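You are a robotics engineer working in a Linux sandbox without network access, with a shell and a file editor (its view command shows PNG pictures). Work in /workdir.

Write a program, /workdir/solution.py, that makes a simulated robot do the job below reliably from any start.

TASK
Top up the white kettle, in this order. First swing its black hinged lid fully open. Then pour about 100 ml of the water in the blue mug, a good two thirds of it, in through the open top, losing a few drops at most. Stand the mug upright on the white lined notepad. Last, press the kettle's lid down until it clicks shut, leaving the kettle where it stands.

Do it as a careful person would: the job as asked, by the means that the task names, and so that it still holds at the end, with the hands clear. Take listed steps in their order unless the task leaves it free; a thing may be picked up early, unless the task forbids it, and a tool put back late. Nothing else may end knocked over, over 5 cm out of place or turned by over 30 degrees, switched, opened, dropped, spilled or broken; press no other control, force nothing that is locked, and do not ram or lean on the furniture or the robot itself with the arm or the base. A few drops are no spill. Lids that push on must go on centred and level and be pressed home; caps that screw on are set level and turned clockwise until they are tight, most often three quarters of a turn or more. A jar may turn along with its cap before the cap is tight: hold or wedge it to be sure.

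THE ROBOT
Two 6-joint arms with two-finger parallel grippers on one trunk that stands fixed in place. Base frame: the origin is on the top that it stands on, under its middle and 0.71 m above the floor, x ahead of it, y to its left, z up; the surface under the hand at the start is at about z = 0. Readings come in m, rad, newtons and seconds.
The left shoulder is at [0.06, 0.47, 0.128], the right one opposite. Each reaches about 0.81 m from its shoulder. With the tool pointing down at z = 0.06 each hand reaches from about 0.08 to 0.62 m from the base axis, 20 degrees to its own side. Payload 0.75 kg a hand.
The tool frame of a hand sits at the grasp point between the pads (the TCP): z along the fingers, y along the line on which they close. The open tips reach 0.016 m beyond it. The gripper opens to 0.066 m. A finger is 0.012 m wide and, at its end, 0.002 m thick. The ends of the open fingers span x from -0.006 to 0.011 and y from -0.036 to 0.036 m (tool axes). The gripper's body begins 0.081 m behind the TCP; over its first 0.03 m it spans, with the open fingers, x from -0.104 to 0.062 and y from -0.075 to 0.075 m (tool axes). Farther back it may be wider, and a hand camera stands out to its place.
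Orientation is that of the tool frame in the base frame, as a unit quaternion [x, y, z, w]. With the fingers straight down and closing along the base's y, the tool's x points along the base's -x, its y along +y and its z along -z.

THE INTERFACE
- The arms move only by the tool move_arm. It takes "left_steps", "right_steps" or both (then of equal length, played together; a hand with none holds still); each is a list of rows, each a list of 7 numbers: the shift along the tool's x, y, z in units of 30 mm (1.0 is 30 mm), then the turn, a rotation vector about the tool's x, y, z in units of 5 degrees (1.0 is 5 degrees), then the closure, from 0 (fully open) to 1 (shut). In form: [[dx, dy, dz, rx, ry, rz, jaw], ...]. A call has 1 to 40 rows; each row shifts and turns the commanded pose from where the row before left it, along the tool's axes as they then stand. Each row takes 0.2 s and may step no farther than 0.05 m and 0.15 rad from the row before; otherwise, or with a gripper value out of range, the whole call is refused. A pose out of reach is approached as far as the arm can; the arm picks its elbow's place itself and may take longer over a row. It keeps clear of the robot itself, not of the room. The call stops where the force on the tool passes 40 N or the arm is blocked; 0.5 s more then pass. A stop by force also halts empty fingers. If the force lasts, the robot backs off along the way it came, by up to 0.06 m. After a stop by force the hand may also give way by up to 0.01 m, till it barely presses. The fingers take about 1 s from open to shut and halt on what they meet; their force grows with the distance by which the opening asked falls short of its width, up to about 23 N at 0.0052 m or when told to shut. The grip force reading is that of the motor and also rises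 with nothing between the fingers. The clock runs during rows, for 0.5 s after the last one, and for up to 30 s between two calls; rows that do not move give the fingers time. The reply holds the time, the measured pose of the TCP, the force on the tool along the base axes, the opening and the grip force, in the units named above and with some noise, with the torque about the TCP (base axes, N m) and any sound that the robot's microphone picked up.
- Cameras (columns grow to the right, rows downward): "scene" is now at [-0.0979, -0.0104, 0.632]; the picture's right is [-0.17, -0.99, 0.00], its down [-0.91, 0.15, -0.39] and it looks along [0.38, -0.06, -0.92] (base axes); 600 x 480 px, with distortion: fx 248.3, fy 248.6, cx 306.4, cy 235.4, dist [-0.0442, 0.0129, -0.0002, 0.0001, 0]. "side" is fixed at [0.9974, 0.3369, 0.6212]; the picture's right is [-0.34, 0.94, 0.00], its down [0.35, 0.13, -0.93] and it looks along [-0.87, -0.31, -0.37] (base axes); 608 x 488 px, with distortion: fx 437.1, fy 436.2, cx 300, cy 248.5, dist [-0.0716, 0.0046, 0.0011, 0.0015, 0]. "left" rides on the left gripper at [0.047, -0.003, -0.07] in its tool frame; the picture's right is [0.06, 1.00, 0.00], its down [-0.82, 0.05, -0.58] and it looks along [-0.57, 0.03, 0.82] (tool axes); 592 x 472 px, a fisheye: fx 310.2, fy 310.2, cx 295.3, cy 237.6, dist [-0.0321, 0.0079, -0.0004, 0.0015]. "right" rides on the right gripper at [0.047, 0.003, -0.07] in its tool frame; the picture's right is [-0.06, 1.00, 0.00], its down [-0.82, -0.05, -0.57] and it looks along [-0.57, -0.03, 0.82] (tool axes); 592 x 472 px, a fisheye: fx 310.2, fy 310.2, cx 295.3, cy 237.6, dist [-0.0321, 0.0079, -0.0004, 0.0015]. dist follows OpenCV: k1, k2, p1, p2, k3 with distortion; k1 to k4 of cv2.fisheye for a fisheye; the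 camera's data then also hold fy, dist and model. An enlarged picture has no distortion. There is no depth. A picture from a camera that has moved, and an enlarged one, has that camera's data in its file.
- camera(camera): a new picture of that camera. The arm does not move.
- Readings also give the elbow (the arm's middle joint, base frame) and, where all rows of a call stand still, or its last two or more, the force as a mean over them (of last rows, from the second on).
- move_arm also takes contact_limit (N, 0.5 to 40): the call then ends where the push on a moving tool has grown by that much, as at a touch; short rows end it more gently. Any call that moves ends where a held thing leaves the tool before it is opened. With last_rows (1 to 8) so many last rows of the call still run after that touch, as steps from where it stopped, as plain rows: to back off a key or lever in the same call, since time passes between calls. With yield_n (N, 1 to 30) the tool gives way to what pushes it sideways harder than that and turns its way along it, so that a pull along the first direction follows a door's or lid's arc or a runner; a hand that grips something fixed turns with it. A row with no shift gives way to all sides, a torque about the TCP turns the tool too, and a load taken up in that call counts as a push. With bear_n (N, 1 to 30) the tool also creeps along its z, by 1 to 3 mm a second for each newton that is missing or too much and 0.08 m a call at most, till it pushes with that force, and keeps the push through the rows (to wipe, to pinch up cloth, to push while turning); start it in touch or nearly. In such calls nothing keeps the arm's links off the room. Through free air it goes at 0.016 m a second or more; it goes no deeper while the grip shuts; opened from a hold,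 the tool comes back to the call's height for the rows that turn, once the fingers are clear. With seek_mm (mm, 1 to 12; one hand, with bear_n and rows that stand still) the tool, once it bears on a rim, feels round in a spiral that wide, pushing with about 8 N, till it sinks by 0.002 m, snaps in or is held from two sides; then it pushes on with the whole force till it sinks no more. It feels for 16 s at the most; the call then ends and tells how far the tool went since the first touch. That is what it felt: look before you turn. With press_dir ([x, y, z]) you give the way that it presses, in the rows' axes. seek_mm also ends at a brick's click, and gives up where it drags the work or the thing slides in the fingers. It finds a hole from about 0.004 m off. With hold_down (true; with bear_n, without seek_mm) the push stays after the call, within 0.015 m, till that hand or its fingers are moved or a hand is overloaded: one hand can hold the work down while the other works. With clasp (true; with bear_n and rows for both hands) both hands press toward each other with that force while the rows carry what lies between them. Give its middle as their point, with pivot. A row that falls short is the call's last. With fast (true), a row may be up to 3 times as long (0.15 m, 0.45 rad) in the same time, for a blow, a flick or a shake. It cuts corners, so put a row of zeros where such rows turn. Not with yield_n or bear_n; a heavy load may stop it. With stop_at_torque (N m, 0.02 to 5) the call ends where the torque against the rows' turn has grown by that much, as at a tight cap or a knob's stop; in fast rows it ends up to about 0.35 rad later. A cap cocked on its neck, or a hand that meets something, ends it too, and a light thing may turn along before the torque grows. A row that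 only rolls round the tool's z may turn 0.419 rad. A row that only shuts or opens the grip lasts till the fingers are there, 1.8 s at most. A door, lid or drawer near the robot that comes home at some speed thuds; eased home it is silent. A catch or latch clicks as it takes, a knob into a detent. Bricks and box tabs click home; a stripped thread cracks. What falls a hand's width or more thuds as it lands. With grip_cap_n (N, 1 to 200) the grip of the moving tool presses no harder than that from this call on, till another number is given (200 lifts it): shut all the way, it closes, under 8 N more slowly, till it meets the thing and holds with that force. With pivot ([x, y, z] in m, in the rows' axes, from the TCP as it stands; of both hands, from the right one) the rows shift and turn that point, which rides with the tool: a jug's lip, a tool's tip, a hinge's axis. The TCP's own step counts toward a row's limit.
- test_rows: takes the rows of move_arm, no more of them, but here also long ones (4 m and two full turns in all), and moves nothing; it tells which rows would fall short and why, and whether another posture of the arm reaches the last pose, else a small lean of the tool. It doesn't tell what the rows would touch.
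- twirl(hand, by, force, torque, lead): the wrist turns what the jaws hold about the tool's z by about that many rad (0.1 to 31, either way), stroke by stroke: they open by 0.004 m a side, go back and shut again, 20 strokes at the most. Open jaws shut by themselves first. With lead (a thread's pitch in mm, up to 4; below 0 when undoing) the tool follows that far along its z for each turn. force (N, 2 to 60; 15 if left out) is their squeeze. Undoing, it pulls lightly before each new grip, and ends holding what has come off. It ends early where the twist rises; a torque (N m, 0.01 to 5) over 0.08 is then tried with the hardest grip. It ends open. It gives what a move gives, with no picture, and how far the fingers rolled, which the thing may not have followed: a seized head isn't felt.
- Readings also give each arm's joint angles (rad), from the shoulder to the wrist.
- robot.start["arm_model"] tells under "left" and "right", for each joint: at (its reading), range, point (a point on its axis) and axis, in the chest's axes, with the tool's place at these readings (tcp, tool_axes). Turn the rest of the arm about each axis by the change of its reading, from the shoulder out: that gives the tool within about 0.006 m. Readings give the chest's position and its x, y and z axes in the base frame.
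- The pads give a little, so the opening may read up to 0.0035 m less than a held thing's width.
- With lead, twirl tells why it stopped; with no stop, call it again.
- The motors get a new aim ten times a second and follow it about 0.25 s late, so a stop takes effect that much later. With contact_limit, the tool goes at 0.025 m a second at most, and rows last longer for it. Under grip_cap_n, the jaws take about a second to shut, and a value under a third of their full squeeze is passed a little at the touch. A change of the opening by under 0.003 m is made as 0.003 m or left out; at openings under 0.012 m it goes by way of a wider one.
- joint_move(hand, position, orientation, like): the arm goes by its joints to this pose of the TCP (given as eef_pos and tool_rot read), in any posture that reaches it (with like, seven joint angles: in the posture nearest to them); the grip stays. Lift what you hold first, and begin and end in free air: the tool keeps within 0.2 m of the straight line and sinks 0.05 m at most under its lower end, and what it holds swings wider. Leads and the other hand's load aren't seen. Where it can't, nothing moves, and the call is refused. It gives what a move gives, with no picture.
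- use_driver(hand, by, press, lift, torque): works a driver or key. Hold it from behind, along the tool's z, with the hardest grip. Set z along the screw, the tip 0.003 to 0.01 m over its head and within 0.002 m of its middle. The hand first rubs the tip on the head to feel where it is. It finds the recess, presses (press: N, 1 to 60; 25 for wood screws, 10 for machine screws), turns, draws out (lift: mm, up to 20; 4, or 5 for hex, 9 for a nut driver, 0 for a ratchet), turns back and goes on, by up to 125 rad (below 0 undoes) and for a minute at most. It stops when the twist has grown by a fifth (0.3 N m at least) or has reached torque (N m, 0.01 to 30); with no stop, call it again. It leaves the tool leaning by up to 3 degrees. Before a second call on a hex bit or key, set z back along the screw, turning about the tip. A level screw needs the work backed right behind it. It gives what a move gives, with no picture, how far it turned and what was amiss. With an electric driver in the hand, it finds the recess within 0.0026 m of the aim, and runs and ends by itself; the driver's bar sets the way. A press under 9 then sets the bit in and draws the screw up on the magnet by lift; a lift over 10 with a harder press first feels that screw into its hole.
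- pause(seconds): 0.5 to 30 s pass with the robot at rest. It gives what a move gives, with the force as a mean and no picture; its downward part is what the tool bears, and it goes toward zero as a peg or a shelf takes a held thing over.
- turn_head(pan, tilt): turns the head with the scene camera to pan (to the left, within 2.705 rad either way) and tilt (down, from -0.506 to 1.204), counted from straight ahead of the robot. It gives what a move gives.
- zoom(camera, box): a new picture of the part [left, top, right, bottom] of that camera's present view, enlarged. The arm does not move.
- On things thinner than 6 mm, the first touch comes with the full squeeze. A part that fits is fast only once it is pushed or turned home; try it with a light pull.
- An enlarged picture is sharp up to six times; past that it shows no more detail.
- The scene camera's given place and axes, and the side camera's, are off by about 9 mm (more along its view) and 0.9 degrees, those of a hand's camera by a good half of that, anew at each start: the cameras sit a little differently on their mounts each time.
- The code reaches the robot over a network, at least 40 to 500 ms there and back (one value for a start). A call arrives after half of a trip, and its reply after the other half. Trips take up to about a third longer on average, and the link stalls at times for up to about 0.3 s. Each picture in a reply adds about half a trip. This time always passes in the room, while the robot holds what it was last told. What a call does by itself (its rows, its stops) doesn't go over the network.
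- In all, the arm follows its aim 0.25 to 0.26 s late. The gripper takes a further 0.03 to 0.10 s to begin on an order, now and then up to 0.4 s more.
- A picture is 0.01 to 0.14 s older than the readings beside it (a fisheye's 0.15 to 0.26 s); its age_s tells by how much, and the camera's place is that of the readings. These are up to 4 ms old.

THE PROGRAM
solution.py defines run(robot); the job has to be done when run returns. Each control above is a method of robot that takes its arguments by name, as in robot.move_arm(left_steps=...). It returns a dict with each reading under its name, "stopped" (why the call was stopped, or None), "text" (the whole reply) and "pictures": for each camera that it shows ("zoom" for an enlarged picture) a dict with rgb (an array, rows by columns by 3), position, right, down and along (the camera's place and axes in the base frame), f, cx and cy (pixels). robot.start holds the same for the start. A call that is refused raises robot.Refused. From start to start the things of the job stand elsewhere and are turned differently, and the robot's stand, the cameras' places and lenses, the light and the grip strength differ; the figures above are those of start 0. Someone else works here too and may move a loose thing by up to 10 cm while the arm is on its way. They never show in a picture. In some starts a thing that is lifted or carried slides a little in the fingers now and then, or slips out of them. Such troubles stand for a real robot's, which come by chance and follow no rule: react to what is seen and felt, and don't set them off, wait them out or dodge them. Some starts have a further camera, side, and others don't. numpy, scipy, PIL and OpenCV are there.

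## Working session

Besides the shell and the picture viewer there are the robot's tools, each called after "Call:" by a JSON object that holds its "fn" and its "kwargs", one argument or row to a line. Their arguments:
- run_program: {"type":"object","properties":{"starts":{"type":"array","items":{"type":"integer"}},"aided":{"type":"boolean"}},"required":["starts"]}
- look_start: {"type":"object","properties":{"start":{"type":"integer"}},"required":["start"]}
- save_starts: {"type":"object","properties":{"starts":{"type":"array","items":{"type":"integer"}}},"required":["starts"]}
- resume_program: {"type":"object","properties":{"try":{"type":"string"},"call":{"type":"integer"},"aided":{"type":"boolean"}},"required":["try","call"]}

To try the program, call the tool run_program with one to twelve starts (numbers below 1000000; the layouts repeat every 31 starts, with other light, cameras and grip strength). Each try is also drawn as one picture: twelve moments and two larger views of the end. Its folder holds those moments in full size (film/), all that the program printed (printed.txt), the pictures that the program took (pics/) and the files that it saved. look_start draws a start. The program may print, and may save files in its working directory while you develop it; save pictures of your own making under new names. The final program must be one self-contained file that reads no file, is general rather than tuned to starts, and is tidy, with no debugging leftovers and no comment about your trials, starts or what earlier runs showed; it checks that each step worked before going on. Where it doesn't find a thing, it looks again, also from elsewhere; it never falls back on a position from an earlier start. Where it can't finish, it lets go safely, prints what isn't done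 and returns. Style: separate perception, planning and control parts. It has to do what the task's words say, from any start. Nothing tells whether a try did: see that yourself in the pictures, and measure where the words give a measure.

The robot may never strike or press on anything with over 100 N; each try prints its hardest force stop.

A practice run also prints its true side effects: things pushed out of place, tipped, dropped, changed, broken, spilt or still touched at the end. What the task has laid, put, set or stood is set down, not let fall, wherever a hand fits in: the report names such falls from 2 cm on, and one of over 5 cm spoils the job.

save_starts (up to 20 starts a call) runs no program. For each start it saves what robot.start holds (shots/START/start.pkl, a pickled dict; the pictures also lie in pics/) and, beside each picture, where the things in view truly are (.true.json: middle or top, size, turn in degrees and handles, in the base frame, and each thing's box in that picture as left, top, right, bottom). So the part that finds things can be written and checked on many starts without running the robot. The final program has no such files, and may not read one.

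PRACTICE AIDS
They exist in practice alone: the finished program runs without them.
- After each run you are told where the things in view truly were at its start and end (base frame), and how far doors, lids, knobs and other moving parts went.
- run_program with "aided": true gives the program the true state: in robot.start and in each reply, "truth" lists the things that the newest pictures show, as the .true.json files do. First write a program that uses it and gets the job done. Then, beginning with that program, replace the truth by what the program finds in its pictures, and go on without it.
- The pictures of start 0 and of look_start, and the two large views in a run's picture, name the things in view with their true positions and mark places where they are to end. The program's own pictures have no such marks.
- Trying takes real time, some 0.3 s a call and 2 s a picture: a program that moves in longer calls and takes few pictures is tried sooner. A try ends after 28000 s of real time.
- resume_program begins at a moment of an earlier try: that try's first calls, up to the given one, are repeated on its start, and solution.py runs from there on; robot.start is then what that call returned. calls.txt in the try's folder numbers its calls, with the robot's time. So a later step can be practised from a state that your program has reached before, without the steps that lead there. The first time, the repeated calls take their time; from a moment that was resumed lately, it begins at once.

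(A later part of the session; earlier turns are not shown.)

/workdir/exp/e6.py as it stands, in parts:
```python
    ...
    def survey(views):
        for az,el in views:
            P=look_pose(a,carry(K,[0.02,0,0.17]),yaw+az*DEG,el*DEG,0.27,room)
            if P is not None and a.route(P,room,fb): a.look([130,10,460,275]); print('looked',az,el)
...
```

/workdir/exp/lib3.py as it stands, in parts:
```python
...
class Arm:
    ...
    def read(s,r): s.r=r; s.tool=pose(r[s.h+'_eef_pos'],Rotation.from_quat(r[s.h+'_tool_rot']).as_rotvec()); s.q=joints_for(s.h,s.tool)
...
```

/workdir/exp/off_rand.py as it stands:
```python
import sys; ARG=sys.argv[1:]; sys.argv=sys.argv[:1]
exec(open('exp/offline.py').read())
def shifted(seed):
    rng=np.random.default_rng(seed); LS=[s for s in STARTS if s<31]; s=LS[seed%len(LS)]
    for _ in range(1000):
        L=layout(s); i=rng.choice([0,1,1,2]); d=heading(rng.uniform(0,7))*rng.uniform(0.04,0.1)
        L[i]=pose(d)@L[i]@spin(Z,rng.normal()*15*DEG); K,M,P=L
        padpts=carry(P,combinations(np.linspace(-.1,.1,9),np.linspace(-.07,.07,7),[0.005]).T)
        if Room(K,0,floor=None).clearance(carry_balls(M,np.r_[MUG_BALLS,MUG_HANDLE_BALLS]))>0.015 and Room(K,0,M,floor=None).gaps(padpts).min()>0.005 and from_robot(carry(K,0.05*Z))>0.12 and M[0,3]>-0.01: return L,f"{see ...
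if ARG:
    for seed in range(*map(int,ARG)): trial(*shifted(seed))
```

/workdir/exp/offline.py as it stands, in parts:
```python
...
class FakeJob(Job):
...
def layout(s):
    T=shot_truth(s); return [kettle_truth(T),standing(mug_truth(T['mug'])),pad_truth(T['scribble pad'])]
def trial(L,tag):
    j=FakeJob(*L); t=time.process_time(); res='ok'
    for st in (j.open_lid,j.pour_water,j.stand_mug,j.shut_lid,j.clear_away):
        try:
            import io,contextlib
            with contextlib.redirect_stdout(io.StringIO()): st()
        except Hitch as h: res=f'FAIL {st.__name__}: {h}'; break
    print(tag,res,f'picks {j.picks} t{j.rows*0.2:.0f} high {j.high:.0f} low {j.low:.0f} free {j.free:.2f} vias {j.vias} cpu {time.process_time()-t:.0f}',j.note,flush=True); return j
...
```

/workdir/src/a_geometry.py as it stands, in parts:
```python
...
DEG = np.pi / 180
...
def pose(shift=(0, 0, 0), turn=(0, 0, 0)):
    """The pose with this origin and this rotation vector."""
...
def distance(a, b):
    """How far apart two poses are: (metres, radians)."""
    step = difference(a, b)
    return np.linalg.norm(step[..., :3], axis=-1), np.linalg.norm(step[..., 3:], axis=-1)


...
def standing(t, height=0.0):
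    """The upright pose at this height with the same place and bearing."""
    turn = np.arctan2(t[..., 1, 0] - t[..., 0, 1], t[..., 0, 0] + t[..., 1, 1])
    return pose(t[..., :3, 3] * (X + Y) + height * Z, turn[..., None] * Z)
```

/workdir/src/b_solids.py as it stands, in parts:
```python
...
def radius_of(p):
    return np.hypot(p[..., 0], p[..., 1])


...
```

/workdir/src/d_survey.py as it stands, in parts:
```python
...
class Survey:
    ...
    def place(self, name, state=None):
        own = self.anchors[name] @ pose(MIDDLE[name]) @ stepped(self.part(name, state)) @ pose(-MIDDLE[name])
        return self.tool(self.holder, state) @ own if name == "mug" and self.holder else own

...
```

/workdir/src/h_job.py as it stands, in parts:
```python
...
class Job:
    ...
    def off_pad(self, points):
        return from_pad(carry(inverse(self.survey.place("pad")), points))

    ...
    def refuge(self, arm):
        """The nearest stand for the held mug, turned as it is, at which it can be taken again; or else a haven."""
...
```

```bash
cd /workdir && head -40 runs/046_start4/log.txt | cut -c1-160; grep -n "grip r" runs/046_start4/log.txt | cut -c1-130 | tail -14
# offline: forced regrip at each of the three checks, with a real 28 mm slide of the model's mug
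cat > exp/t_haven.py <<'E'
"""Offline: whole job, with the model's mug slid 28 mm at one of the checks; reports the refuge and the way to it."""
import sys; ARG2=sys.argv[1:]; sys.argv=sys.argv[:1]
exec(open('exp/off_rand.py').read())
FakeJob.dropped=False
_lo=FakeJob.lower
def lo(s,arm,stand):
    s.note+=f" [{s.off_pad(stand[:3,3])*1000:.0f}]"; _lo(s,arm,stand)
FakeJob.lower=lo
_fh=FakeJob.free_hands
def fh(s):
    if not s.survey.holder: return
    m=s.survey.place('mug'); h,l=s.high,s.low; t=time.process_time(); st=s.refuge(s.arms[s.survey.holder]); t=time.process_time()-t; _fh(s)
    s.note+=f" REF(z{m[2,3]*1000:.0f} d{radius_of(st[:3,3]-m[:3,3])*1000:.0f} turn{distance(st,standing(m))[1]/DEG:.0f} high{s.high-h:.1f} cpu{t:.1f})"
FakeJob.free_hands=fh
_ch=FakeJob.check_hold
def ch(s,arm,least):
    names=[sys._getframe(k).f_code.co_name for k in (1,2)]
    kind='kettle' if names[0]=='tip' else 'rise' if names[1]=='tip' else 'after' if s.poured else 'pass'
    s.count=getattr(s,'count',{}); s.count[kind]=s.count.get(kind,0)+1
    if kind==KIND and s.count[kind]==(2 if kind=='rise' else 1): s.survey.anchors['mug']=pose(0.028*Z)@s.survey.anchors['mug']
    _ch(s,arm,least)
FakeJob.check_hold=ch
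def retry(name):
    f=getattr(FakeJob,name)
    def g(s):
        try: f(s)
        except Hitch as h:
            if 'slid' not in str(h): raise
            f(s)
    g.__name__=name; setattr(FakeJob,name,g)
retry('pour_water'); retry('stand_mug')
KIND=ARG2[1]
for s in [s for s in STARTS if s<31][int(ARG2[0])::2]: trial(layout(s),s)
E
for i in 0 1; do OMP_NUM_THREADS=1 timeout 570 python exp/t_haven.py $i rise > /tmp/hv$i.txt 2>&1 & done; wait; cat /tmp/hv?.txt | sed 's/ lid[lr]([^)]*)//g; s/free [0-9.]* vias [0-9]* //' | cut -c1-190
```

```text
== pour_water @89   cpu 1
== open_lid @89   cpu 1
== gauge @89 right  cpu 1
  90 t0 right mug ok 0.95 n121 h1.0 err [-4.  -3.   0.5] tilt 2.4/2 grip r36.1 z95.4 lean1.9
    water_seen 135.56554131670777
== tip @90 right lip 63 askew -30 way 270 0.012 0.02 to 79.1 cpu 1
== carry_mug @90 right  cpu 1
  91 t0 right mug ok 0.95 n122 h1.0 err [-3.9 -3.9  0.3] tilt 2.5/2 grip r36.2 z95.5 lean2.0
== free_hands @91   cpu 2
== lower @91 right  cpu 2
    92 mv r 0.01  [ 0.2 -1.5 -1.4 -0.  -0.4 -0. ]
    93 mv r 0.004  [ 0.4  0.3  0.2 -0.4  0.1  0.1]
    94 mv r 0.004 T [ 0.3  0.1 -0.1 -0.2  0.1 -0. ]
    95 mv r 0.004 T [ 0.3  0.7  0.4  0.3 -0.  -0.1]
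    96 mv r 0.004 T [ 0.2  1.2  3.4  0.5 -0.1 -0.1]
    97 mv r 0.004 T [-0.1  2.   5.9  0.9  0.  -0.1]
  98 t163 right mug ok 0.93 n112 h1.0 err [-4.8 -3.   0.3] tilt 0.4/1 grip r36.0 z94.5 lean1.3
    fingers right (0.04,) 0.0397
    100 mv r 0.01  [-0.7  0.7 -1.1 -0.1  0.1 -0.1]
  101 t169 right mug ok 0.90 n97 h1.0 err [-4.7 -2.8 -0.5] tilt 0.0/0
pour_water: the mug has slid too far in the fingers
== take_stock @101   cpu 3
  102 t169 scene kettle ok 0.74 n98 h0.86 err [-8.  -2.9  0. ] tilt 0.0/0 yaw 0.9 lid 82.0 at [0.254, -0.003] -36.0
  103 t169 scene mug ok 0.91 n32 h1.0 err [-4.5 -2.7 -0.5] tilt 0.0/0
  104 t169 scene pad ok 1.00 n26 h1.0 err [-2.5 -2.6  0. ] tilt 0.0/0
== pour_water @105   cpu 4
== open_lid @105   cpu 4
  106 t169 scene pad ok 1.00 n26 h1.0 err [-2.6 -2.6  0. ] tilt 0.0/0
    107 mv r 0.03  [ 0.5 -0.8  1.   0.1  0.3 -0.1]
  108 t176 right kettle ok 0.80 n83 h1.0 err [-8.1 -2.6  0. ] tilt 0.0/0 yaw 0.9 lid 82.0 at [0.254, -0.003] -36.0
== take_mug @108 right  cpu 7
    110 mv r 0.03  [ 0.4  0.8 -0.9  0.  -0.3  0. ]
  111 t182 right mug ok 1.00 n76 h1.0 err [-6.3 -5.2 -0.5] tilt 0.0/0
    112 mv r 0.03  [ 0.3 -0.5  0.4 -0.   0.  -0.2]
  113 t188 right mug ok 0.97 n183 h1.0 err [-5.4 -3.7 -0.5] tilt 0.0/0
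    114 mv r 0.01  [-1.  -0.5 -0.3 -0.2  0.   0.2]
  115 t190 right mug ok 0.97 n170 h1.0 err [-5.1 -3.4 -0.5] tilt 0.0/0
    116 mv r 0.01  [-0.7  0.2 -0.2  0.1 -0.1  0.4]
    117 mv r 0.01  [-0.5  0.6 -0.2 -0.1 -0.1  0.1]
    fingers right (0,) 0.0038
4:  90 t0 right mug ok 0.95 n121 h1.0 err [-4.  -3.   0.5] tilt 2.4/2 grip r36.1 z95.4 lean1.9
8:  91 t0 right mug ok 0.95 n122 h1.0 err [-3.9 -3.9  0.3] tilt 2.5/2 grip r36.2 z95.5 lean2.0
17:  98 t163 right mug ok 0.93 n112 h1.0 err [-4.8 -3.   0.3] tilt 0.4/1 grip r36.0 z94.5 lean1.3
41:  119 t195 right mug ok 0.97 n68 h1.0 err [-4.  -3.3 -0.8] tilt 0.2/0 grip r35.7 z68.4 lean0.2
43:  120 t195 right mug ok 0.97 n69 h1.0 err [-4.1 -3.2 -0.8] tilt 0.2/0 grip r35.7 z68.4 lean0.2
48:  122 t198 right mug ok 0.99 n70 h1.0 err [-4.5 -3.  -0. ] tilt 0.4/1 grip r35.7 z68.4 lean0.2
50:  124 t200 right mug ok 0.97 n69 h1.0 err [-4.7 -3.3 -0.1] tilt 0.4/1 grip r35.6 z68.3 lean0.2
54:  127 t209 right mug ok 0.97 n67 h1.0 err [-4.1 -5.7 -0.1] tilt 48.0/48 grip r35.5 z67.6 lean0.3
57:  131 t219 right mug ok 0.99 n69 h1.0 err [-6.7 -5.8 -1.7] tilt 80.0/80 grip r35.6 z68.1 lean0.4
65:  138 t238 right mug ok 0.97 n69 h1.0 err [-6.8 -4.4 -1.3] tilt 0.5/1 grip r35.6 z68.3 lean0.6
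72:  140 t238 right mug ok 0.99 n70 h1.0 err [-6.9 -4.6 -1.4] tilt 0.5/1 grip r35.6 z68.3 lean0.6
74:  142 t240 right mug ok 1.00 n70 h1.0 err [-7.2 -5.  -0.9] tilt 0.1/0 grip r35.6 z68.4 lean0.6
83:  150 t248 right mug ok 0.99 n69 h1.0 err [-7.8 -4.5 -2.5] tilt 0.5/1 grip r35.7 z68.3 lean0.2
0 ok picks 1 t110 high 16 low 8 cpu 9  pourr3.4 [-70]
2 ok picks 4 t218 high 24 low 46 cpu 14  [246] pourl3.1 [416] REF(z14 d0 turn0 high0.0 cpu0.0) pourl3.1 [290] [-70]
5 ok picks 2 t149 high 19 low 19 cpu 9  pourr2.2 [67] REF(z14 d0 turn0 high0.0 cpu0.0) pourr2.1 [-70]
7 ok picks 2 t164 high 15 low 31 cpu 16  pourr3.2 [52] REF(z14 d95 turn0 high0.0 cpu0.0) pourr3.2 [-70]
10 ok picks 1 t115 high 24 low 7 cpu 10  pourr3.5 [-70]
12 ok picks 2 t146 high 22 low 16 cpu 11  pourr3.4 [370] REF(z14 d0 turn0 high0.0 cpu0.1) pourr3.4 [-70]
14 ok picks 4 t222 high 26 low 37 cpu 16  [147] pourl3.4 [165] REF(z14 d0 turn0 high0.0 cpu0.0) pourl3.4 [195] [-70]
16 ok picks 4 t228 high 34 low 38 cpu 13  [149] pourl3.4 [129] REF(z14 d15 turn0 high0.0 cpu0.0) pourl3.4 [149] [-70]
18 ok picks 2 t152 high 16 low 26 cpu 15  pourr3.2 [51] REF(z14 d148 turn0 high0.0 cpu0.0) pourr3.2 [-70]
20 ok picks 2 t153 high 16 low 22 cpu 11  pourr3.2 [52] REF(z14 d106 turn0 high0.0 cpu0.0) pourr3.2 [-70]
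22 ok picks 2 t141 high 17 low 15 cpu 17  pourr3.4 [141] REF(z14 d0 turn0 high0.0 cpu0.0) pourr3.4 [-70]
24 ok picks 2 t155 high 16 low 21 cpu 10  pourr3.2 [57] REF(z14 d67 turn0 high0.0 cpu0.0) pourr3.2 [-70]
26 ok picks 3 t188 high 26 low 28 cpu 9  [189] pourl3.3 [224] [-70]
28 ok picks 3 t194 high 33 low 33 cpu 14  [213] pourl3.5 [226] [-70]
1 ok picks 4 t211 high 24 low 35 cpu 17  [173] pourl3.4 [265] REF(z14 d0 turn0 high0.0 cpu0.0) pourl3.4 [221] [-70]
4 ok picks 2 t140 high 19 low 15 cpu 14  pourr3.5 [79] REF(z14 d0 turn0 high0.0 cpu0.0) pourr3.5 [-70]
6 ok picks 2 t143 high 15 low 21 cpu 6  pourr2.6 [208] REF(z14 d0 turn0 high0.0 cpu0.1) pourr2.6 [-70]
9 ok picks 4 t203 high 18 low 32 cpu 9  [224] pourl2.9 [275] REF(z14 d0 turn0 high0.0 cpu0.1) pourl2.9 [214] [-70]
11 ok picks 1 t111 high 18 low 8 cpu 7  pourr3.4 [-70]
13 ok picks 1 t104 high 21 low 9 cpu 6  pourr3.1 [-70]
15 ok picks 3 t168 high 15 low 24 cpu 15  pourl3.4 [225] REF(z14 d0 turn0 high0.0 cpu0.0) pourl3.4 [228] [-70]
17 ok picks 2 t155 high 18 low 16 cpu 7  pourr2.6 [57] REF(z14 d15 turn0 high0.0 cpu0.0) pourr2.6 [-70]
19 ok picks 4 t220 high 26 low 35 cpu 14  [183] pourl3.4 [167] REF(z14 d15 turn0 high0.0 cpu0.0) pourl3.4 [248] [-70]
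21 ok picks 4 t206 high 14 low 35 cpu 16  [165] pourl3.4 [141] REF(z22 d15 turn0 high0.0 cpu0.1) pourl3.2 [170] [-70]
23 ok picks 2 t130 high 19 low 16 cpu 11  pourr3.0 [58] REF(z14 d45 turn0 high0.0 cpu0.0) pourr3.0 [-70]
25 ok picks 2 t157 high 16 low 20 cpu 13  pourr3.4 [52] REF(z14 d106 turn0 high0.0 cpu0.0) pourr3.4 [-70]
27 ok picks 2 t167 high 25 low 18 cpu 13  pourr3.2 [54] REF(z14 d30 turn0 high0.0 cpu0.0) pourr3.2 [-70]
30 ok picks 2 t147 high 19 low 19 cpu 11  pourr3.2 [52] REF(z14 d90 turn0 high0.0 cpu0.0) pourr3.2 [-70]
```

```bash
cd /workdir && for i in 0 1; do OMP_NUM_THREADS=1 timeout 570 python exp/t_haven.py $i kettle > /tmp/hv$i.txt 2>&1 & done; wait; cat /tmp/hv?.txt | sed 's/ lid[lr]([^)]*)//g; s/free [0-9.]* vias [0-9]* //' | cut -c1-190
```

```text
0 ok picks 2 t151 high 24 low 17 cpu 15  pourr3.4 [199] REF(z239 d295 turn11 high3.6 cpu0.1) pourr3.4 [-70]
2 ok picks 4 t238 high 39 low 40 cpu 12  [246] pourl3.1 [423] REF(z239 d395 turn25 high9.4 cpu0.0) pourl3.1 [290] [-70]
5 ok picks 2 t166 high 31 low 19 cpu 9  pourr2.2 [97] REF(z254 d285 turn12 high5.6 cpu0.1) pourr2.2 [-70]
7 ok picks 2 t182 high 28 low 32 cpu 15  pourr3.2 [97] REF(z234 d128 turn0 high9.8 cpu0.0) pourr3.2 [-70]
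10 ok picks 2 t156 high 39 low 13 cpu 16  pourr3.5 [321] REF(z249 d365 turn44 high8.8 cpu0.0) pourr3.5 [-70]
12 ok picks 2 t154 high 31 low 13 cpu 12  pourr3.4 [413] REF(z239 d313 turn41 high4.6 cpu0.1) pourr3.3 [-70]
14 ok picks 4 t254 high 50 low 37 cpu 17  [147] pourl3.4 [314] REF(z249 d352 turn38 high11.8 cpu0.0) pourl3.5 [195] [-70]
16 ok picks 4 t245 high 46 low 38 cpu 13  [149] pourl3.4 [424] REF(z239 d369 turn18 high7.6 cpu0.0) pourl3.4 [149] [-70]
18 ok picks 2 t177 high 26 low 26 cpu 15  pourr3.2 [122] REF(z234 d305 turn12 high4.2 cpu0.1) pourr3.4 [-70]
20 ok picks 2 t161 high 26 low 20 cpu 12  pourr3.2 [135] REF(z234 d314 turn2 high4.0 cpu0.0) pourr3.2 [-70]
22 ok picks 2 t158 high 25 low 17 cpu 18  pourr3.4 [172] REF(z239 d182 turn0 high3.8 cpu0.0) pourr3.4 [-70]
24 ok picks 2 t188 high 25 low 38 cpu 10  pourr3.2 [141] REF(z234 d150 turn0 high4.4 cpu0.0) pourr3.1 [-70]
26 ok picks 4 t222 high 38 low 35 cpu 15  [189] pourl3.3 [403] REF(z239 d388 turn21 high7.6 cpu0.1) pourl3.3 [224] [-70]
28 ok picks 4 t238 high 46 low 42 cpu 17  [213] pourl3.5 [494] REF(z234 d385 turn46 high9.6 cpu0.1) pourl3.5 [226] [-70]
1 ok picks 4 t222 high 38 low 37 cpu 17  [173] pourl3.4 [331] REF(z254 d389 turn20 high6.0 cpu0.1) pourl3.4 [221] [-70]
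4 ok picks 2 t151 high 32 low 17 cpu 13  pourr3.5 [115] REF(z249 d396 turn14 high6.6 cpu0.1) pourr3.5 [-70]
6 ok picks 2 t162 high 20 low 26 cpu 7  pourr2.6 [204] REF(z249 d64 turn0 high2.6 cpu0.0) pourr2.6 [-70]
9 ok picks 4 t216 high 30 low 37 cpu 10  [224] pourl2.9 [327] REF(z234 d190 turn0 high4.8 cpu0.0) pourl2.9 [214] [-70]
11 ok picks 2 t155 high 27 low 19 cpu 12  pourr3.4 [150] REF(z239 d334 turn1 high5.6 cpu0.0) pourr3.4 [-70]
13 ok picks 2 t140 high 28 low 18 cpu 11  pourr3.1 [64] REF(z239 d337 turn11 high5.0 cpu0.1) pourr3.1 [-70]
15 ok picks 3 t187 high 21 low 27 cpu 16  pourl3.4 [219] REF(z239 d64 turn0 high2.6 cpu0.0) pourl3.4 [228] [-70]
17 ok picks 2 t167 high 32 low 17 cpu 8  pourr2.6 [85] REF(z254 d314 turn7 high6.8 cpu0.1) pourr2.6 [-70]
19 ok picks 4 t224 high 36 low 35 cpu 13  [183] pourl3.4 [468] REF(z254 d392 turn15 high6.8 cpu0.0) pourl3.4 [248] [-70]
21 ok picks 4 t208 high 21 low 32 cpu 17  [165] pourl3.4 [181] REF(z239 d54 turn0 high2.8 cpu0.0) pourl3.4 [170] [-70]
23 ok picks 2 t144 high 29 low 17 cpu 11  pourr3.0 [108] REF(z239 d411 turn27 high5.2 cpu0.1) pourr3.0 [-70]
25 ok picks 2 t173 high 25 low 23 cpu 12  pourr3.4 [147] REF(z254 d322 turn4 high4.6 cpu0.1) pourr3.4 [-70]
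27 ok picks 2 t172 high 37 low 26 cpu 14  pourr3.2 [56] REF(z249 d368 turn41 high5.2 cpu0.0) pourr3.2 [-70]
30 ok picks 2 t169 high 34 low 21 cpu 12  pourr3.2 [105] REF(z234 d406 turn34 high6.2 cpu0.1) pourr3.2 [-70]
```

```bash
cd /workdir && for i in 0 1; do OMP_NUM_THREADS=1 timeout 570 python exp/t_haven.py $i after > /tmp/hv$i.txt 2>&1 & done; wait; cat /tmp/hv?.txt | sed 's/ lid[lr]([^)]*)//g; s/free [0-9.]* vias [0-9]* //' | cut -c1-190
```

```text
0 ok picks 1 t112 high 16 low 11 cpu 9  pourr3.4 [-70] REF(z22 d0 turn60 high0.0 cpu0.1)
2 ok picks 4 t212 high 24 low 49 cpu 10  [246] pourl3.1 [423] REF(z12 d0 turn0 high0.0 cpu0.1) [246] [-70]
5 ok picks 1 t134 high 20 low 18 cpu 6  pourr2.2 [-70] REF(z22 d0 turn60 high0.0 cpu0.1)
7 ok picks 1 t128 high 17 low 19 cpu 8  pourr3.2 [-70] REF(z22 d0 turn60 high0.0 cpu0.1)
10 ok picks 1 t120 high 26 low 12 cpu 9  pourr3.5 [-70] REF(z22 d0 turn60 high0.0 cpu0.0)
12 ok picks 1 t126 high 22 low 14 cpu 6  pourr3.4 [-70] REF(z22 d0 turn60 high0.0 cpu0.0)
14 ok picks 4 t213 high 28 low 31 cpu 12  [147] pourl3.4 [314] REF(z12 d0 turn0 high0.0 cpu0.1) [147] [-70]
16 ok picks 4 t214 high 30 low 32 cpu 12  [149] pourl3.4 [424] REF(z12 d0 turn0 high0.0 cpu0.1) [131] [-70]
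18 ok picks 1 t123 high 18 low 17 cpu 8  pourr3.2 [-70] REF(z22 d0 turn120 high0.0 cpu0.1)
20 ok picks 1 t124 high 16 low 16 cpu 6  pourr3.2 [-70] REF(z22 d0 turn60 high0.0 cpu0.1)
22 ok picks 1 t117 high 16 low 16 cpu 9  pourr3.4 [-70] REF(z22 d0 turn60 high0.0 cpu0.0)
24 ok picks 1 t129 high 17 low 21 cpu 6  pourr3.2 [-70] REF(z22 d0 turn60 high0.0 cpu0.1)
26 ok picks 4 t204 high 22 low 36 cpu 11  [189] pourl3.3 [403] REF(z12 d0 turn0 high0.0 cpu0.1) [168] [-70]
28 ok picks 4 t208 high 31 low 34 cpu 14  [213] pourl3.5 [494] REF(z12 d0 turn0 high0.0 cpu0.1) [226] [-70]
1 ok picks 4 t205 high 26 low 40 cpu 12  [173] pourl3.4 [331] REF(z12 d0 turn0 high0.0 cpu0.1) [221] [-70]
4 ok picks 1 t119 high 21 low 18 cpu 8  pourr3.5 [-70] REF(z22 d0 turn60 high0.0 cpu0.0)
6 ok picks 1 t116 high 14 low 20 cpu 4  pourr2.6 [-70] REF(z22 d0 turn60 high0.0 cpu0.1)
9 ok picks 4 t199 high 20 low 31 cpu 7  [224] pourl2.9 [326] REF(z12 d0 turn0 high0.0 cpu0.1) [224] [-70]
11 ok picks 1 t115 high 16 low 13 cpu 7  pourr3.4 [-70] REF(z22 d0 turn60 high0.0 cpu0.0)
13 ok picks 1 t108 high 19 low 17 cpu 6  pourr3.1 [-70] REF(z22 d0 turn60 high0.0 cpu0.0)
15 ok picks 3 t161 high 15 low 24 cpu 10  pourl3.4 [307] REF(z12 d0 turn0 high0.0 cpu0.1) [274] [-70]
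17 ok picks 1 t128 high 18 low 15 cpu 4  pourr2.6 [-70] REF(z22 d0 turn60 high0.0 cpu0.1)
19 ok picks 4 t200 high 23 low 29 cpu 11  [183] pourl3.4 [468] REF(z12 d0 turn0 high0.0 cpu0.1) [205] [-70]
21 ok picks 4 t187 high 15 low 30 cpu 10  [165] pourl3.4 [215] REF(z12 d25 turn0 high0.0 cpu0.1) [219] [-70]
23 ok picks 1 t105 high 19 low 12 cpu 6  pourr3.0 [-70] REF(z22 d0 turn60 high0.0 cpu0.1)
25 ok picks 1 t133 high 17 low 15 cpu 7  pourr3.4 [-70] REF(z22 d0 turn60 high0.0 cpu0.1)
27 ok picks 1 t130 high 23 low 20 cpu 7  pourr3.2 [-70] REF(z22 d0 turn60 high0.0 cpu0.0)
30 ok picks 1 t127 high 19 low 15 cpu 7  pourr3.2 [-70] REF(z22 d0 turn60 high0.0 cpu0.0)
```

```bash
cd /workdir; ls; ls src exp; wc -l src/*; cat build.sh
```

```text
__pycache__
build.sh
cand_035.py
cand_037.py
dev.py
ed.py
exp
final_025.py
load.py
mont.py
old
pics
px.sh
rs.py
runs
shots
showlog.py
showmv.py
solution.py
src
src_bak_020
src_bak_024
src_bak_025
src_bak_035
src_bak_037
start0
summ.py
tile.py
view
exp:
an1.py
an2.py
an3.py
an_route.py
an_route2.py
devhook.py
drops.py
e1.py
e2.py
e3.py
e4.py
e5.py
e6.py
force_lean.py
g1.py
g2.py
g3.py
g4.py
g5.py
gauges.pkl
inject.py
inject2.py
kfit.py
kfit2.py
kviews.pkl
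lib.py
lib2.py
lib3.py
mfit.py
off_rand.py
offline.py
pourx.py
r1.py
resume_pour.py
routes
routes_old
shapes0.py
show_cover.py
stop_early.py
t_28.py
t_28b.py
t_clut.py
t_cover.py
t_far.py
t_far2.py
t_far3.py
t_far4.py
t_find.py
t_fric.py
t_fric2.py
t_gauge.py
t_gauge2.py
t_gauge3.py
t_gauge4.py
t_gauge5.py
t_handle.py
t_haven.py
t_held.py
t_lag.py
t_lean.py
t_level0.py
t_lid.py
t_lid2.py
t_lid3.py
t_moved.py
t_names.py
t_plan.py
t_puddle.py
t_route.py
t_route2.py
t_route3.py
t_slide2.py
t_slip.py
t_split.py
t_survey.py
t_tab.py
t_touch.py
v1.py
vis.py
x_fast.py
xs.py

src:
0_head.py
a_geometry.py
b_kinematics.py
b_solids.py
c_camera.py
c_outlines.py
d_survey.py
d_water.py
e_room.py
f_plans.py
g_control.py
h_job.py
    5 src/0_head.py
  112 src/a_geometry.py
   47 src/b_kinematics.py
  109 src/b_solids.py
  236 src/c_camera.py
  148 src/c_outlines.py
  204 src/d_survey.py
   97 src/d_water.py
  130 src/e_room.py
  175 src/f_plans.py
  165 src/g_control.py
  590 src/h_job.py
 2018 total
#!/bin/bash
cd /workdir; cat src/*.py "$@" > solution.py; python -m py_compile solution.py && wc -l solution.py
```

```bash
cd /workdir; cat -n src/h_job.py | sed -n 1,330p
```

```text
     1	# =====================================================================================
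     2	# The job
     3	# =====================================================================================
     4	
     5	WANTED, SHARE = 100.0, 0.72  # the ml to pour, and about what share of the mug's water that is
     6	EMPTY = 0.0015  # fingers that shut closer than this hold nothing
     7	FIRM, PASSABLE = 0.75, 0.5  # the share of the hold that must be left to raise the mug to a pour, and to go on otherwise
     8	POURING, DECISIVE = (0.02, 2.4 * DEG), (0.03, 7 * DEG)
     9	CLINGING_TILT = 66 * DEG  # at less than this, a thin flow runs down the mug's outer wall
    10	LAGGING_TILT = 4 * DEG  # the flow dies down a little before the water is level with the lip
    11	WORK_AREA = spots_round(np.array([0.25, -0.08, 0]), 0.52)
    12	HEAD_AIMS = [(-0.3, 1.12), (-0.8, 1.2), (0.3, 1.0)]
    13	
    14	
    15	class Job:
    16	    def __init__(self, robot):
    17	        self.mishaps = (Hitch, robot.Refused, np.linalg.LinAlgError)
    18	        self.survey = Survey(robot.start)
    19	        self.eyes = Eyes(robot, self.survey)
    20	        self.arms = {hand: Arm(robot, self.survey, hand) for hand in HANDS}
    21	        self.table = Table()
    22	        self.missed = {"kettle", "mug", "pad"}  # the things that have to be sought
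    23	        self.vantages = {hand: [] for hand in HANDS}
    24	        self.ways_out = {}  # for each hand that is close to something, the pose to back out to
    25	        self.awkward = []  # stands that the mug was to be taken to, in vain
    26	        self.water_at_first = self.water = WANTED / SHARE
    27	        self.poured_from = self.dropped = False
    28	        self.grips = PLUMB_GRIPS  # those to choose from
    29	        self.grip_taken = self.tipped_to = None
    30	        for hand in HANDS:
    31	            self.survey.observe_fingers(self.survey.view(hand, robot.start["pictures"][hand]))
    32	
    33	    # ----- keeping track of things -----
    34	
    35	    def room(self, hand, other_at_rest=False):
    36	        survey, other = self.survey, self.arms[HANDS[hand == "left"]]
    37	        known = {name: survey.place(name) for name in survey.anchors}
    38	        rods = rods_of(other.shoulder, REST if other_at_rest else other.joints)
    39	        room = Room(known.get("kettle"), survey.lid, known.get("mug"), rods)
    40	        return room.but(mug=None, table=self.table) if survey.holder == hand else room
    41	
    42	    def map_table(self):
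    43	        survey, view = self.survey, self.eyes.look("scene")
    44	        survey.mask(view, "table")
    45	        self.table.learn(view, None if survey.holder else survey.place("mug"), survey.place("pad"))
    46	
    47	    def seek(self, view, name):
    48	        """Seeks a thing in a picture: near where it was, and then anywhere."""
    49	        survey, areas = self.survey, [WORK_AREA]
    50	        if name in survey.anchors:
    51	            areas.insert(0, spots_round(survey.place(name)[:3, 3], 0.14))
    52	        lids = [survey.lid, LID_OPEN * (survey.lid < 0.5)] if name == "kettle" else [survey.lid]
    53	        return any(survey.find(view, name, spots, lids) for spots in areas)
    54	
    55	    def locate(self, name):
    56	        """Finds a thing anew with the scene camera, or else from other head poses and with the hands."""
    57	        if any(self.seek(self.eyes.aim_head(*aim), name) for aim in HEAD_AIMS):
    58	            self.survey.observe(self.eyes.close_up(name), name)
    59	            return
    60	        self.eyes.aim_head(*HEAD_AIMS[0])
    61	        for arm in self.arms.values():
    62	            target, room = np.array([0.25, 0, 0.2]) + 0.3 * arm.shoulder * Y, self.room(arm.hand).but(floor=0.31)
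    63	            overlook = vantage(arm.shoulder, self.survey.mount(arm.hand), target, REST, room)
    64	            if overlook is not None and not arm.holds_mug:
    65	                self.use(arm).travel(overlook, self.room(arm.hand))
    66	                if self.seek(self.eyes.look(arm.hand), name):
    67	                    return
    68	        raise Lost(f"the {name} is not to be seen")
    69	
    70	    def note_loss(self):
    71	        """Tells whether the fingers that held the mug have shut on nothing. A low hand must then rise from it."""
    72	        survey, arm = self.survey, self.arms.get(self.survey.holder)
    73	        if arm is None or survey.gap[arm.hand] > EMPTY:
    74	            return False
    75	        survey.leave_mug(0.0)
    76	        self.missed.add("mug")
    77	        self.dropped = True
    78	        if arm.tool[2, 3] < KETTLE_HEIGHT:
    79	            self.ways_out[arm.hand] = [pose(STAND_OFF * Z) @ arm.tool]
    80	        return True
    81	
    82	    def take_stock(self):
    83	        """Gets the hands out of the way and makes sure of where everything is."""
    84	        survey = self.survey
    85	        self.note_loss()
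    86	        for arm in self.arms.values():
    87	            self.back_out(arm)
    88	        for name in ("kettle", "mug", "pad"):
    89	            if name not in survey.anchors:
    90	                self.locate(name)
    91	            elif name != "mug" or not survey.holder:
    92	                view = self.eyes.close_up(name)
    93	                doubted = name in self.missed or survey.in_sight(view, name)
    94	                if not survey.observe(view, name) and doubted and not self.seek(self.eyes.look("scene"), name):
    95	                    self.clear_away()
    96	                    self.locate(name)
    97	            self.missed.discard(name)
    98	        self.map_table()
    99	
   100	    def confirm(self, name, *cameras):
   101	        """Makes sure that a thing, unless it is hidden, is where it is supposed to be. Returns the last picture."""
   102	        survey, in_sight = self.survey, False
   103	        for camera in cameras:
   104	            view = self.eyes.close_up(name) if camera == "scene" else self.eyes.look(camera)
   105	            if survey.observe(view, name) or survey.observe_loosely(view, name):
   106	                return view
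   107	            in_sight |= survey.in_sight(view, name)
   108	        if in_sight:
   109	            self.missed.add(name)
   110	            raise Hitch(f"the {name} is not where it was")
   111	        return view
   112	
   113	    def view_from(self, arm, name, posture):
   114	        """Takes a hand's camera to a new vantage of a thing. Tells whether there was one."""
   115	        room, target = self.room(arm.hand), carry(self.survey.place(name), MIDDLE[name])
   116	        joints = vantage(arm.shoulder, self.survey.mount(arm.hand), target, posture, room, self.vantages[arm.hand][-3:])
   117	        if joints is not None:
   118	            arm.gap = OPEN
   119	            arm.travel(joints, room)
   120	            self.vantages[arm.hand].append(joints)
   121	        return joints is not None
   122	
   123	    def study_kettle(self, arm, tools):
   124	        """Looks at the kettle from near these poses of the tool, which also shows up the arm's errors there."""
   125	        for tool in tools:
   126	            if self.view_from(arm, "kettle", joints_for(arm.shoulder, tool)):
   127	                self.confirm("kettle", arm.hand, "scene")
   128	
   129	    # ----- coming and going -----
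   130	
   131	    def back_out(self, arm):
   132	        if arm.hand in self.ways_out:
   133	            if not arm.holds_mug and EMPTY < self.survey.gap[arm.hand] and arm.gap < AJAR:
   134	                arm.set_fingers(AJAR)
   135	            for tool in self.ways_out.pop(arm.hand):
   136	                arm.slide(tool, SLOW)
   137	
   138	    def park(self, arm):
   139	        self.back_out(arm)
   140	        if np.abs(arm.joints - REST).max() > 0.15:
   141	            arm.travel(REST, self.room(arm.hand))
   142	
   143	    def use(self, arm):
   144	        for other in self.arms.values():
   145	            if other is not arm:
   146	                self.park(other)
   147	        return arm
   148	
   149	    def close_in(self, arm, name, grasp):
   150	        """Brings the open fingers to grasp(the thing's pose), looking at it again on the way."""
   151	        survey = self.survey
   152	        arm.gap = AJAR
   153	        arm.travel(joints_for(arm.shoulder, backed_off(grasp(survey.place(name)))), self.room(arm.hand))
   154	        for way in (0.045, 0.0):
   155	            self.confirm(name, arm.hand, "scene")
   156	            goal = grasp(survey.place(name))
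   157	            self.ways_out[arm.hand] = [backed_off(goal)]
   158	            arm.slide(backed_off(goal, way + 0.004), SLOW)
   159	        arm.settle(goal)
   160	
   161	    # ----- the lid -----
   162	
   163	    def take_knob(self):
   164	        """Picks an arm and a swing, and pinches the lid's knob."""
   165	        def plan(hand):
   166	            return plan_swing(self.arms[hand].shoulder, self.room(hand, other_at_rest=True))
   167	
   168	        self.free_hands()
   169	        scores = {hand: plan(hand)[0] + 0.2 * bool(self.vantages[hand]) for hand in HANDS}
   170	        arm = self.use(self.arms[max(scores, key=scores.get)])
   171	        survey, swing = self.survey, plan(arm.hand)[1]
   172	        if np.isfinite(scores[arm.hand]):
   173	            ends = [LID_OPEN - survey.lid, survey.lid][len(self.vantages[arm.hand]) >= 2:]
   174	            self.study_kettle(arm, [backed_off(swing.tool(survey.place("kettle"), angle)) for angle in ends])
   175	        score, swing = plan(arm.hand)
   176	        if not np.isfinite(score):
   177	            raise Hitch("no hand reaches the lid's knob")
   178	        self.close_in(arm, "kettle", lambda kettle: swing.tool(kettle, survey.lid))
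   179	        if not 0.015 < arm.set_fingers(0, force=12) < 0.03:
   180	            raise Hitch("the fingers missed the lid's knob")
   181	        return arm, swing
   182	
   183	    def swing_lid(self, arm, swing, angle):
   184	        survey = self.survey
   185	        kettle, first = survey.place("kettle"), survey.lid
   186	        try:
   187	            arm.follow(swing.tool(kettle, np.linspace(first, angle, 15)[1:]), (0.006, 0.05), touching=True)
   188	        finally:
   189	            survey.lid = np.clip(angle, 0, LID_OPEN)
   190	            self.ways_out[arm.hand] = [backed_off(arm.tool)]
   191	
   192	    def see_lid(self, *views):
   193	        """Reads the lid's angle from pictures. Tells whether they show it."""
   194	        survey = self.survey
   195	        for view in views:
   196	            survey.mask(view, "kettle")
   197	        angle = lid_angle_seen(views, survey.place("kettle"), survey.lid)
   198	        if angle is not None:
   199	            survey.lid = LID_OPEN if angle > LID_OPEN - 5 * DEG else angle
   200	            survey.clicked &= angle == 0
   201	        return angle is not None
   202	
   203	    def check_lid(self):
   204	        self.see_lid(self.confirm("kettle", "scene"))
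   205	
   206	    def leave_knob(self, arm):
   207	        """Lets go of the knob, and sees how the lid then stands."""
   208	        self.survey.loosen("kettle", on_table(0.005, 3))
   209	        self.back_out(arm)
   210	        if not self.see_lid(self.confirm("kettle", arm.hand, "scene"), self.eyes.close_up("kettle")):
   211	            self.park(arm)
   212	            self.check_lid()
   213	
   214	    def open_lid(self):
   215	        if self.survey.lid < LID_OPEN:
   216	            arm, swing = self.take_knob()
   217	            self.swing_lid(arm, swing, LID_OPEN + 1.5 * DEG)
   218	            self.leave_knob(arm)
   219	        if self.survey.lid < LID_OPEN:
   220	            raise Hitch("the lid is not fully open")
   221	
   222	    def shut_lid(self):
   223	        survey = self.survey
   224	        if survey.lid > 0 or not survey.clicked:
   225	            arm, swing = self.take_knob()
   226	            kettle, survey.clicked = survey.place("kettle"), False
   227	            self.swing_lid(arm, swing, 2 * DEG)
   228	            survey.lid = 0.0
   229	            for depth in np.linspace(0.001, 0.016, 7):
   230	                if not survey.clicked:
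   231	                    arm.follow(pose(-depth * Z) @ swing.tool(kettle, 0.0), CREEPING, touching=True)
   232	            self.leave_knob(arm)
   233	        if survey.lid > 0 or not survey.clicked:
   234	            raise Hitch("the lid has not clicked shut")
   235	
   236	    # ----- the mug -----
   237	
   238	    def check_grip(self, arm):
   239	        """Sees how the mug sits in the fingers now, and returns the picture. If it is not at rest, it looks again."""
   240	        for _ in range(2):
   241	            if self.note_loss():
   242	                raise Hitch("the mug has left the fingers")
   243	            view = self.eyes.look(arm.hand)
   244	            for extent in (1, 2, 4, 5):
   245	                self.survey.allow_slip(extent)
   246	                if self.survey.observe(view, "mug"):
   247	                    return view
   248	            arm.send(np.zeros((1, 6)))
   249	        raise Hitch("the mug is not to be made out in the fingers")
   250	
   251	    def check_hold(self, arm, least):
   252	        """Sets the mug down, to be taken afresh, if it has slid till less than this share of the hold is left."""
   253	        self.check_grip(arm)
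   254	        if hold_left(self.survey.grip(), self.grip_taken) < least:
   255	            self.free_hands()
   256	            raise Hitch("the mug has slid too far in the fingers")
   257	
   258	    def take_mug(self, arm, rate):
   259	        """Takes hold of the mug by the grip that is best to take and that rate() likes best for what follows."""
   260	        survey = self.survey
   261	
   262	        def best_grip():
   263	            score = standing_merit(arm.shoulder, survey.place("mug"), self.grips, self.room(arm.hand)) + rate()
   264	            score -= 0.03 * np.abs(joints_for(arm.shoulder, survey.place("mug") @ self.grips)[:, 5])
   265	            if not np.isfinite(score.max()):
   266	                raise Hitch(f"the {arm.hand} hand has no good grip on the mug")
   267	            return self.grips[np.argmax(score)]
   268	
   269	        self.map_table()
   270	        if self.view_from(arm, "mug", joints_for(arm.shoulder, survey.place("mug") @ backed_off(best_grip(), 0.15))):
   271	            if not survey.find(self.eyes.look(arm.hand), "mug", spots_round(survey.place("mug")[:3, 3], 0.035)):
   272	                self.confirm("mug", "scene")
   273	        self.grip_taken = best_grip()
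   274	        self.close_in(arm, "mug", lambda mug: mug @ self.grip_taken)
   275	        if not EMPTY < arm.set_fingers(0) < 0.012:
   276	            raise Hitch("the fingers missed the mug's wall")
   277	        stand = survey.place("mug")
   278	        survey.take_mug(arm.hand)
   279	        self.check_grip(arm)
   280	        self.ways_out[arm.hand] = [hover(stand, self.table) @ survey.grip()]
   281	
   282	    def carry_mug(self, arm, joints, least_hold):
   283	        """Takes the held mug to a posture. The route is planned before any lift, to keep its time in the air short.
   284	
   285	        Where a least hold is asked for, it is checked at the outset and again before the route rises."""
   286	        lift = self.ways_out.get(arm.hand)
   287	        route = arm.route(joints_for(arm.shoulder, lift[-1]) if lift else arm.joints, joints, self.room(arm.hand))
   288	        self.back_out(arm)
   289	        if least_hold:
   290	            heights = (tool_at(arm.shoulder, route) @ inverse(self.survey.grip()))[:, 2, 3]
   291	            low, route = np.split(route, [np.argmax(heights > LIFT + 0.015)])
   292	            self.check_hold(arm, least_hold)
   293	            if len(low):
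   294	                arm.move(low, CARRYING)
   295	                self.check_hold(arm, least_hold)
   296	        arm.move(route, CARRYING)
   297	
   298	    def bring_over(self, arm, stand, least_hold=None):
   299	        self.awkward.append(stand)
   300	        self.carry_mug(arm, joints_for(arm.shoulder, hover(stand, self.table) @ self.survey.grip()), least_hold)
   301	        self.awkward.pop()
   302	
   303	    def stand_merit(self, arm, mugs):
   304	        """Rates poses for setting down the held mug."""
   305	        grip = self.survey.grip()
   306	        turn = np.abs(joints_for(arm.shoulder, mugs @ grip)[:, 5] - arm.joints[5])
   307	        roomy = np.minimum(elbow_room(mugs, self.table), 0.02)
   308	        score = standing_merit(arm.shoulder, mugs, grip, self.room(arm.hand)) - 0.05 * turn + 30 * roomy
   309	        for stand in self.awkward:
   310	            apart, turned = distance(stand, mugs)
   311	            score -= (apart < 0.05) & (turned < 50 * DEG)
   312	        return score
   313	
   314	    def set_down(self, arm, stand, check=None):
   315	        """Carries the held mug to stand(), which check() may correct on the way, and leaves it there."""
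   316	        self.bring_over(arm, stand(), PASSABLE)
   317	        self.check_grip(arm)
   318	        if check:
   319	            check()
   320	        self.lower(arm, stand())
   321	
   322	    def lower(self, arm, stand):
   323	        """Lowers the mug from close over a stand till it bears, and lets go."""
   324	        survey = self.survey
   325	        goal = stand @ survey.grip()
   326	        self.ways_out[arm.hand] = [hover(stand, self.table) @ survey.grip()]
   327	        for height, pace in ((0.02, SLOW), (0.008, CREEPING)):
   328	            if distance(arm.tool, goal)[0] > height:
   329	                arm.slide(pose(height * Z) @ goal, pace)
   330	        for height in np.arange(0.003, -0.02, -0.003):
```

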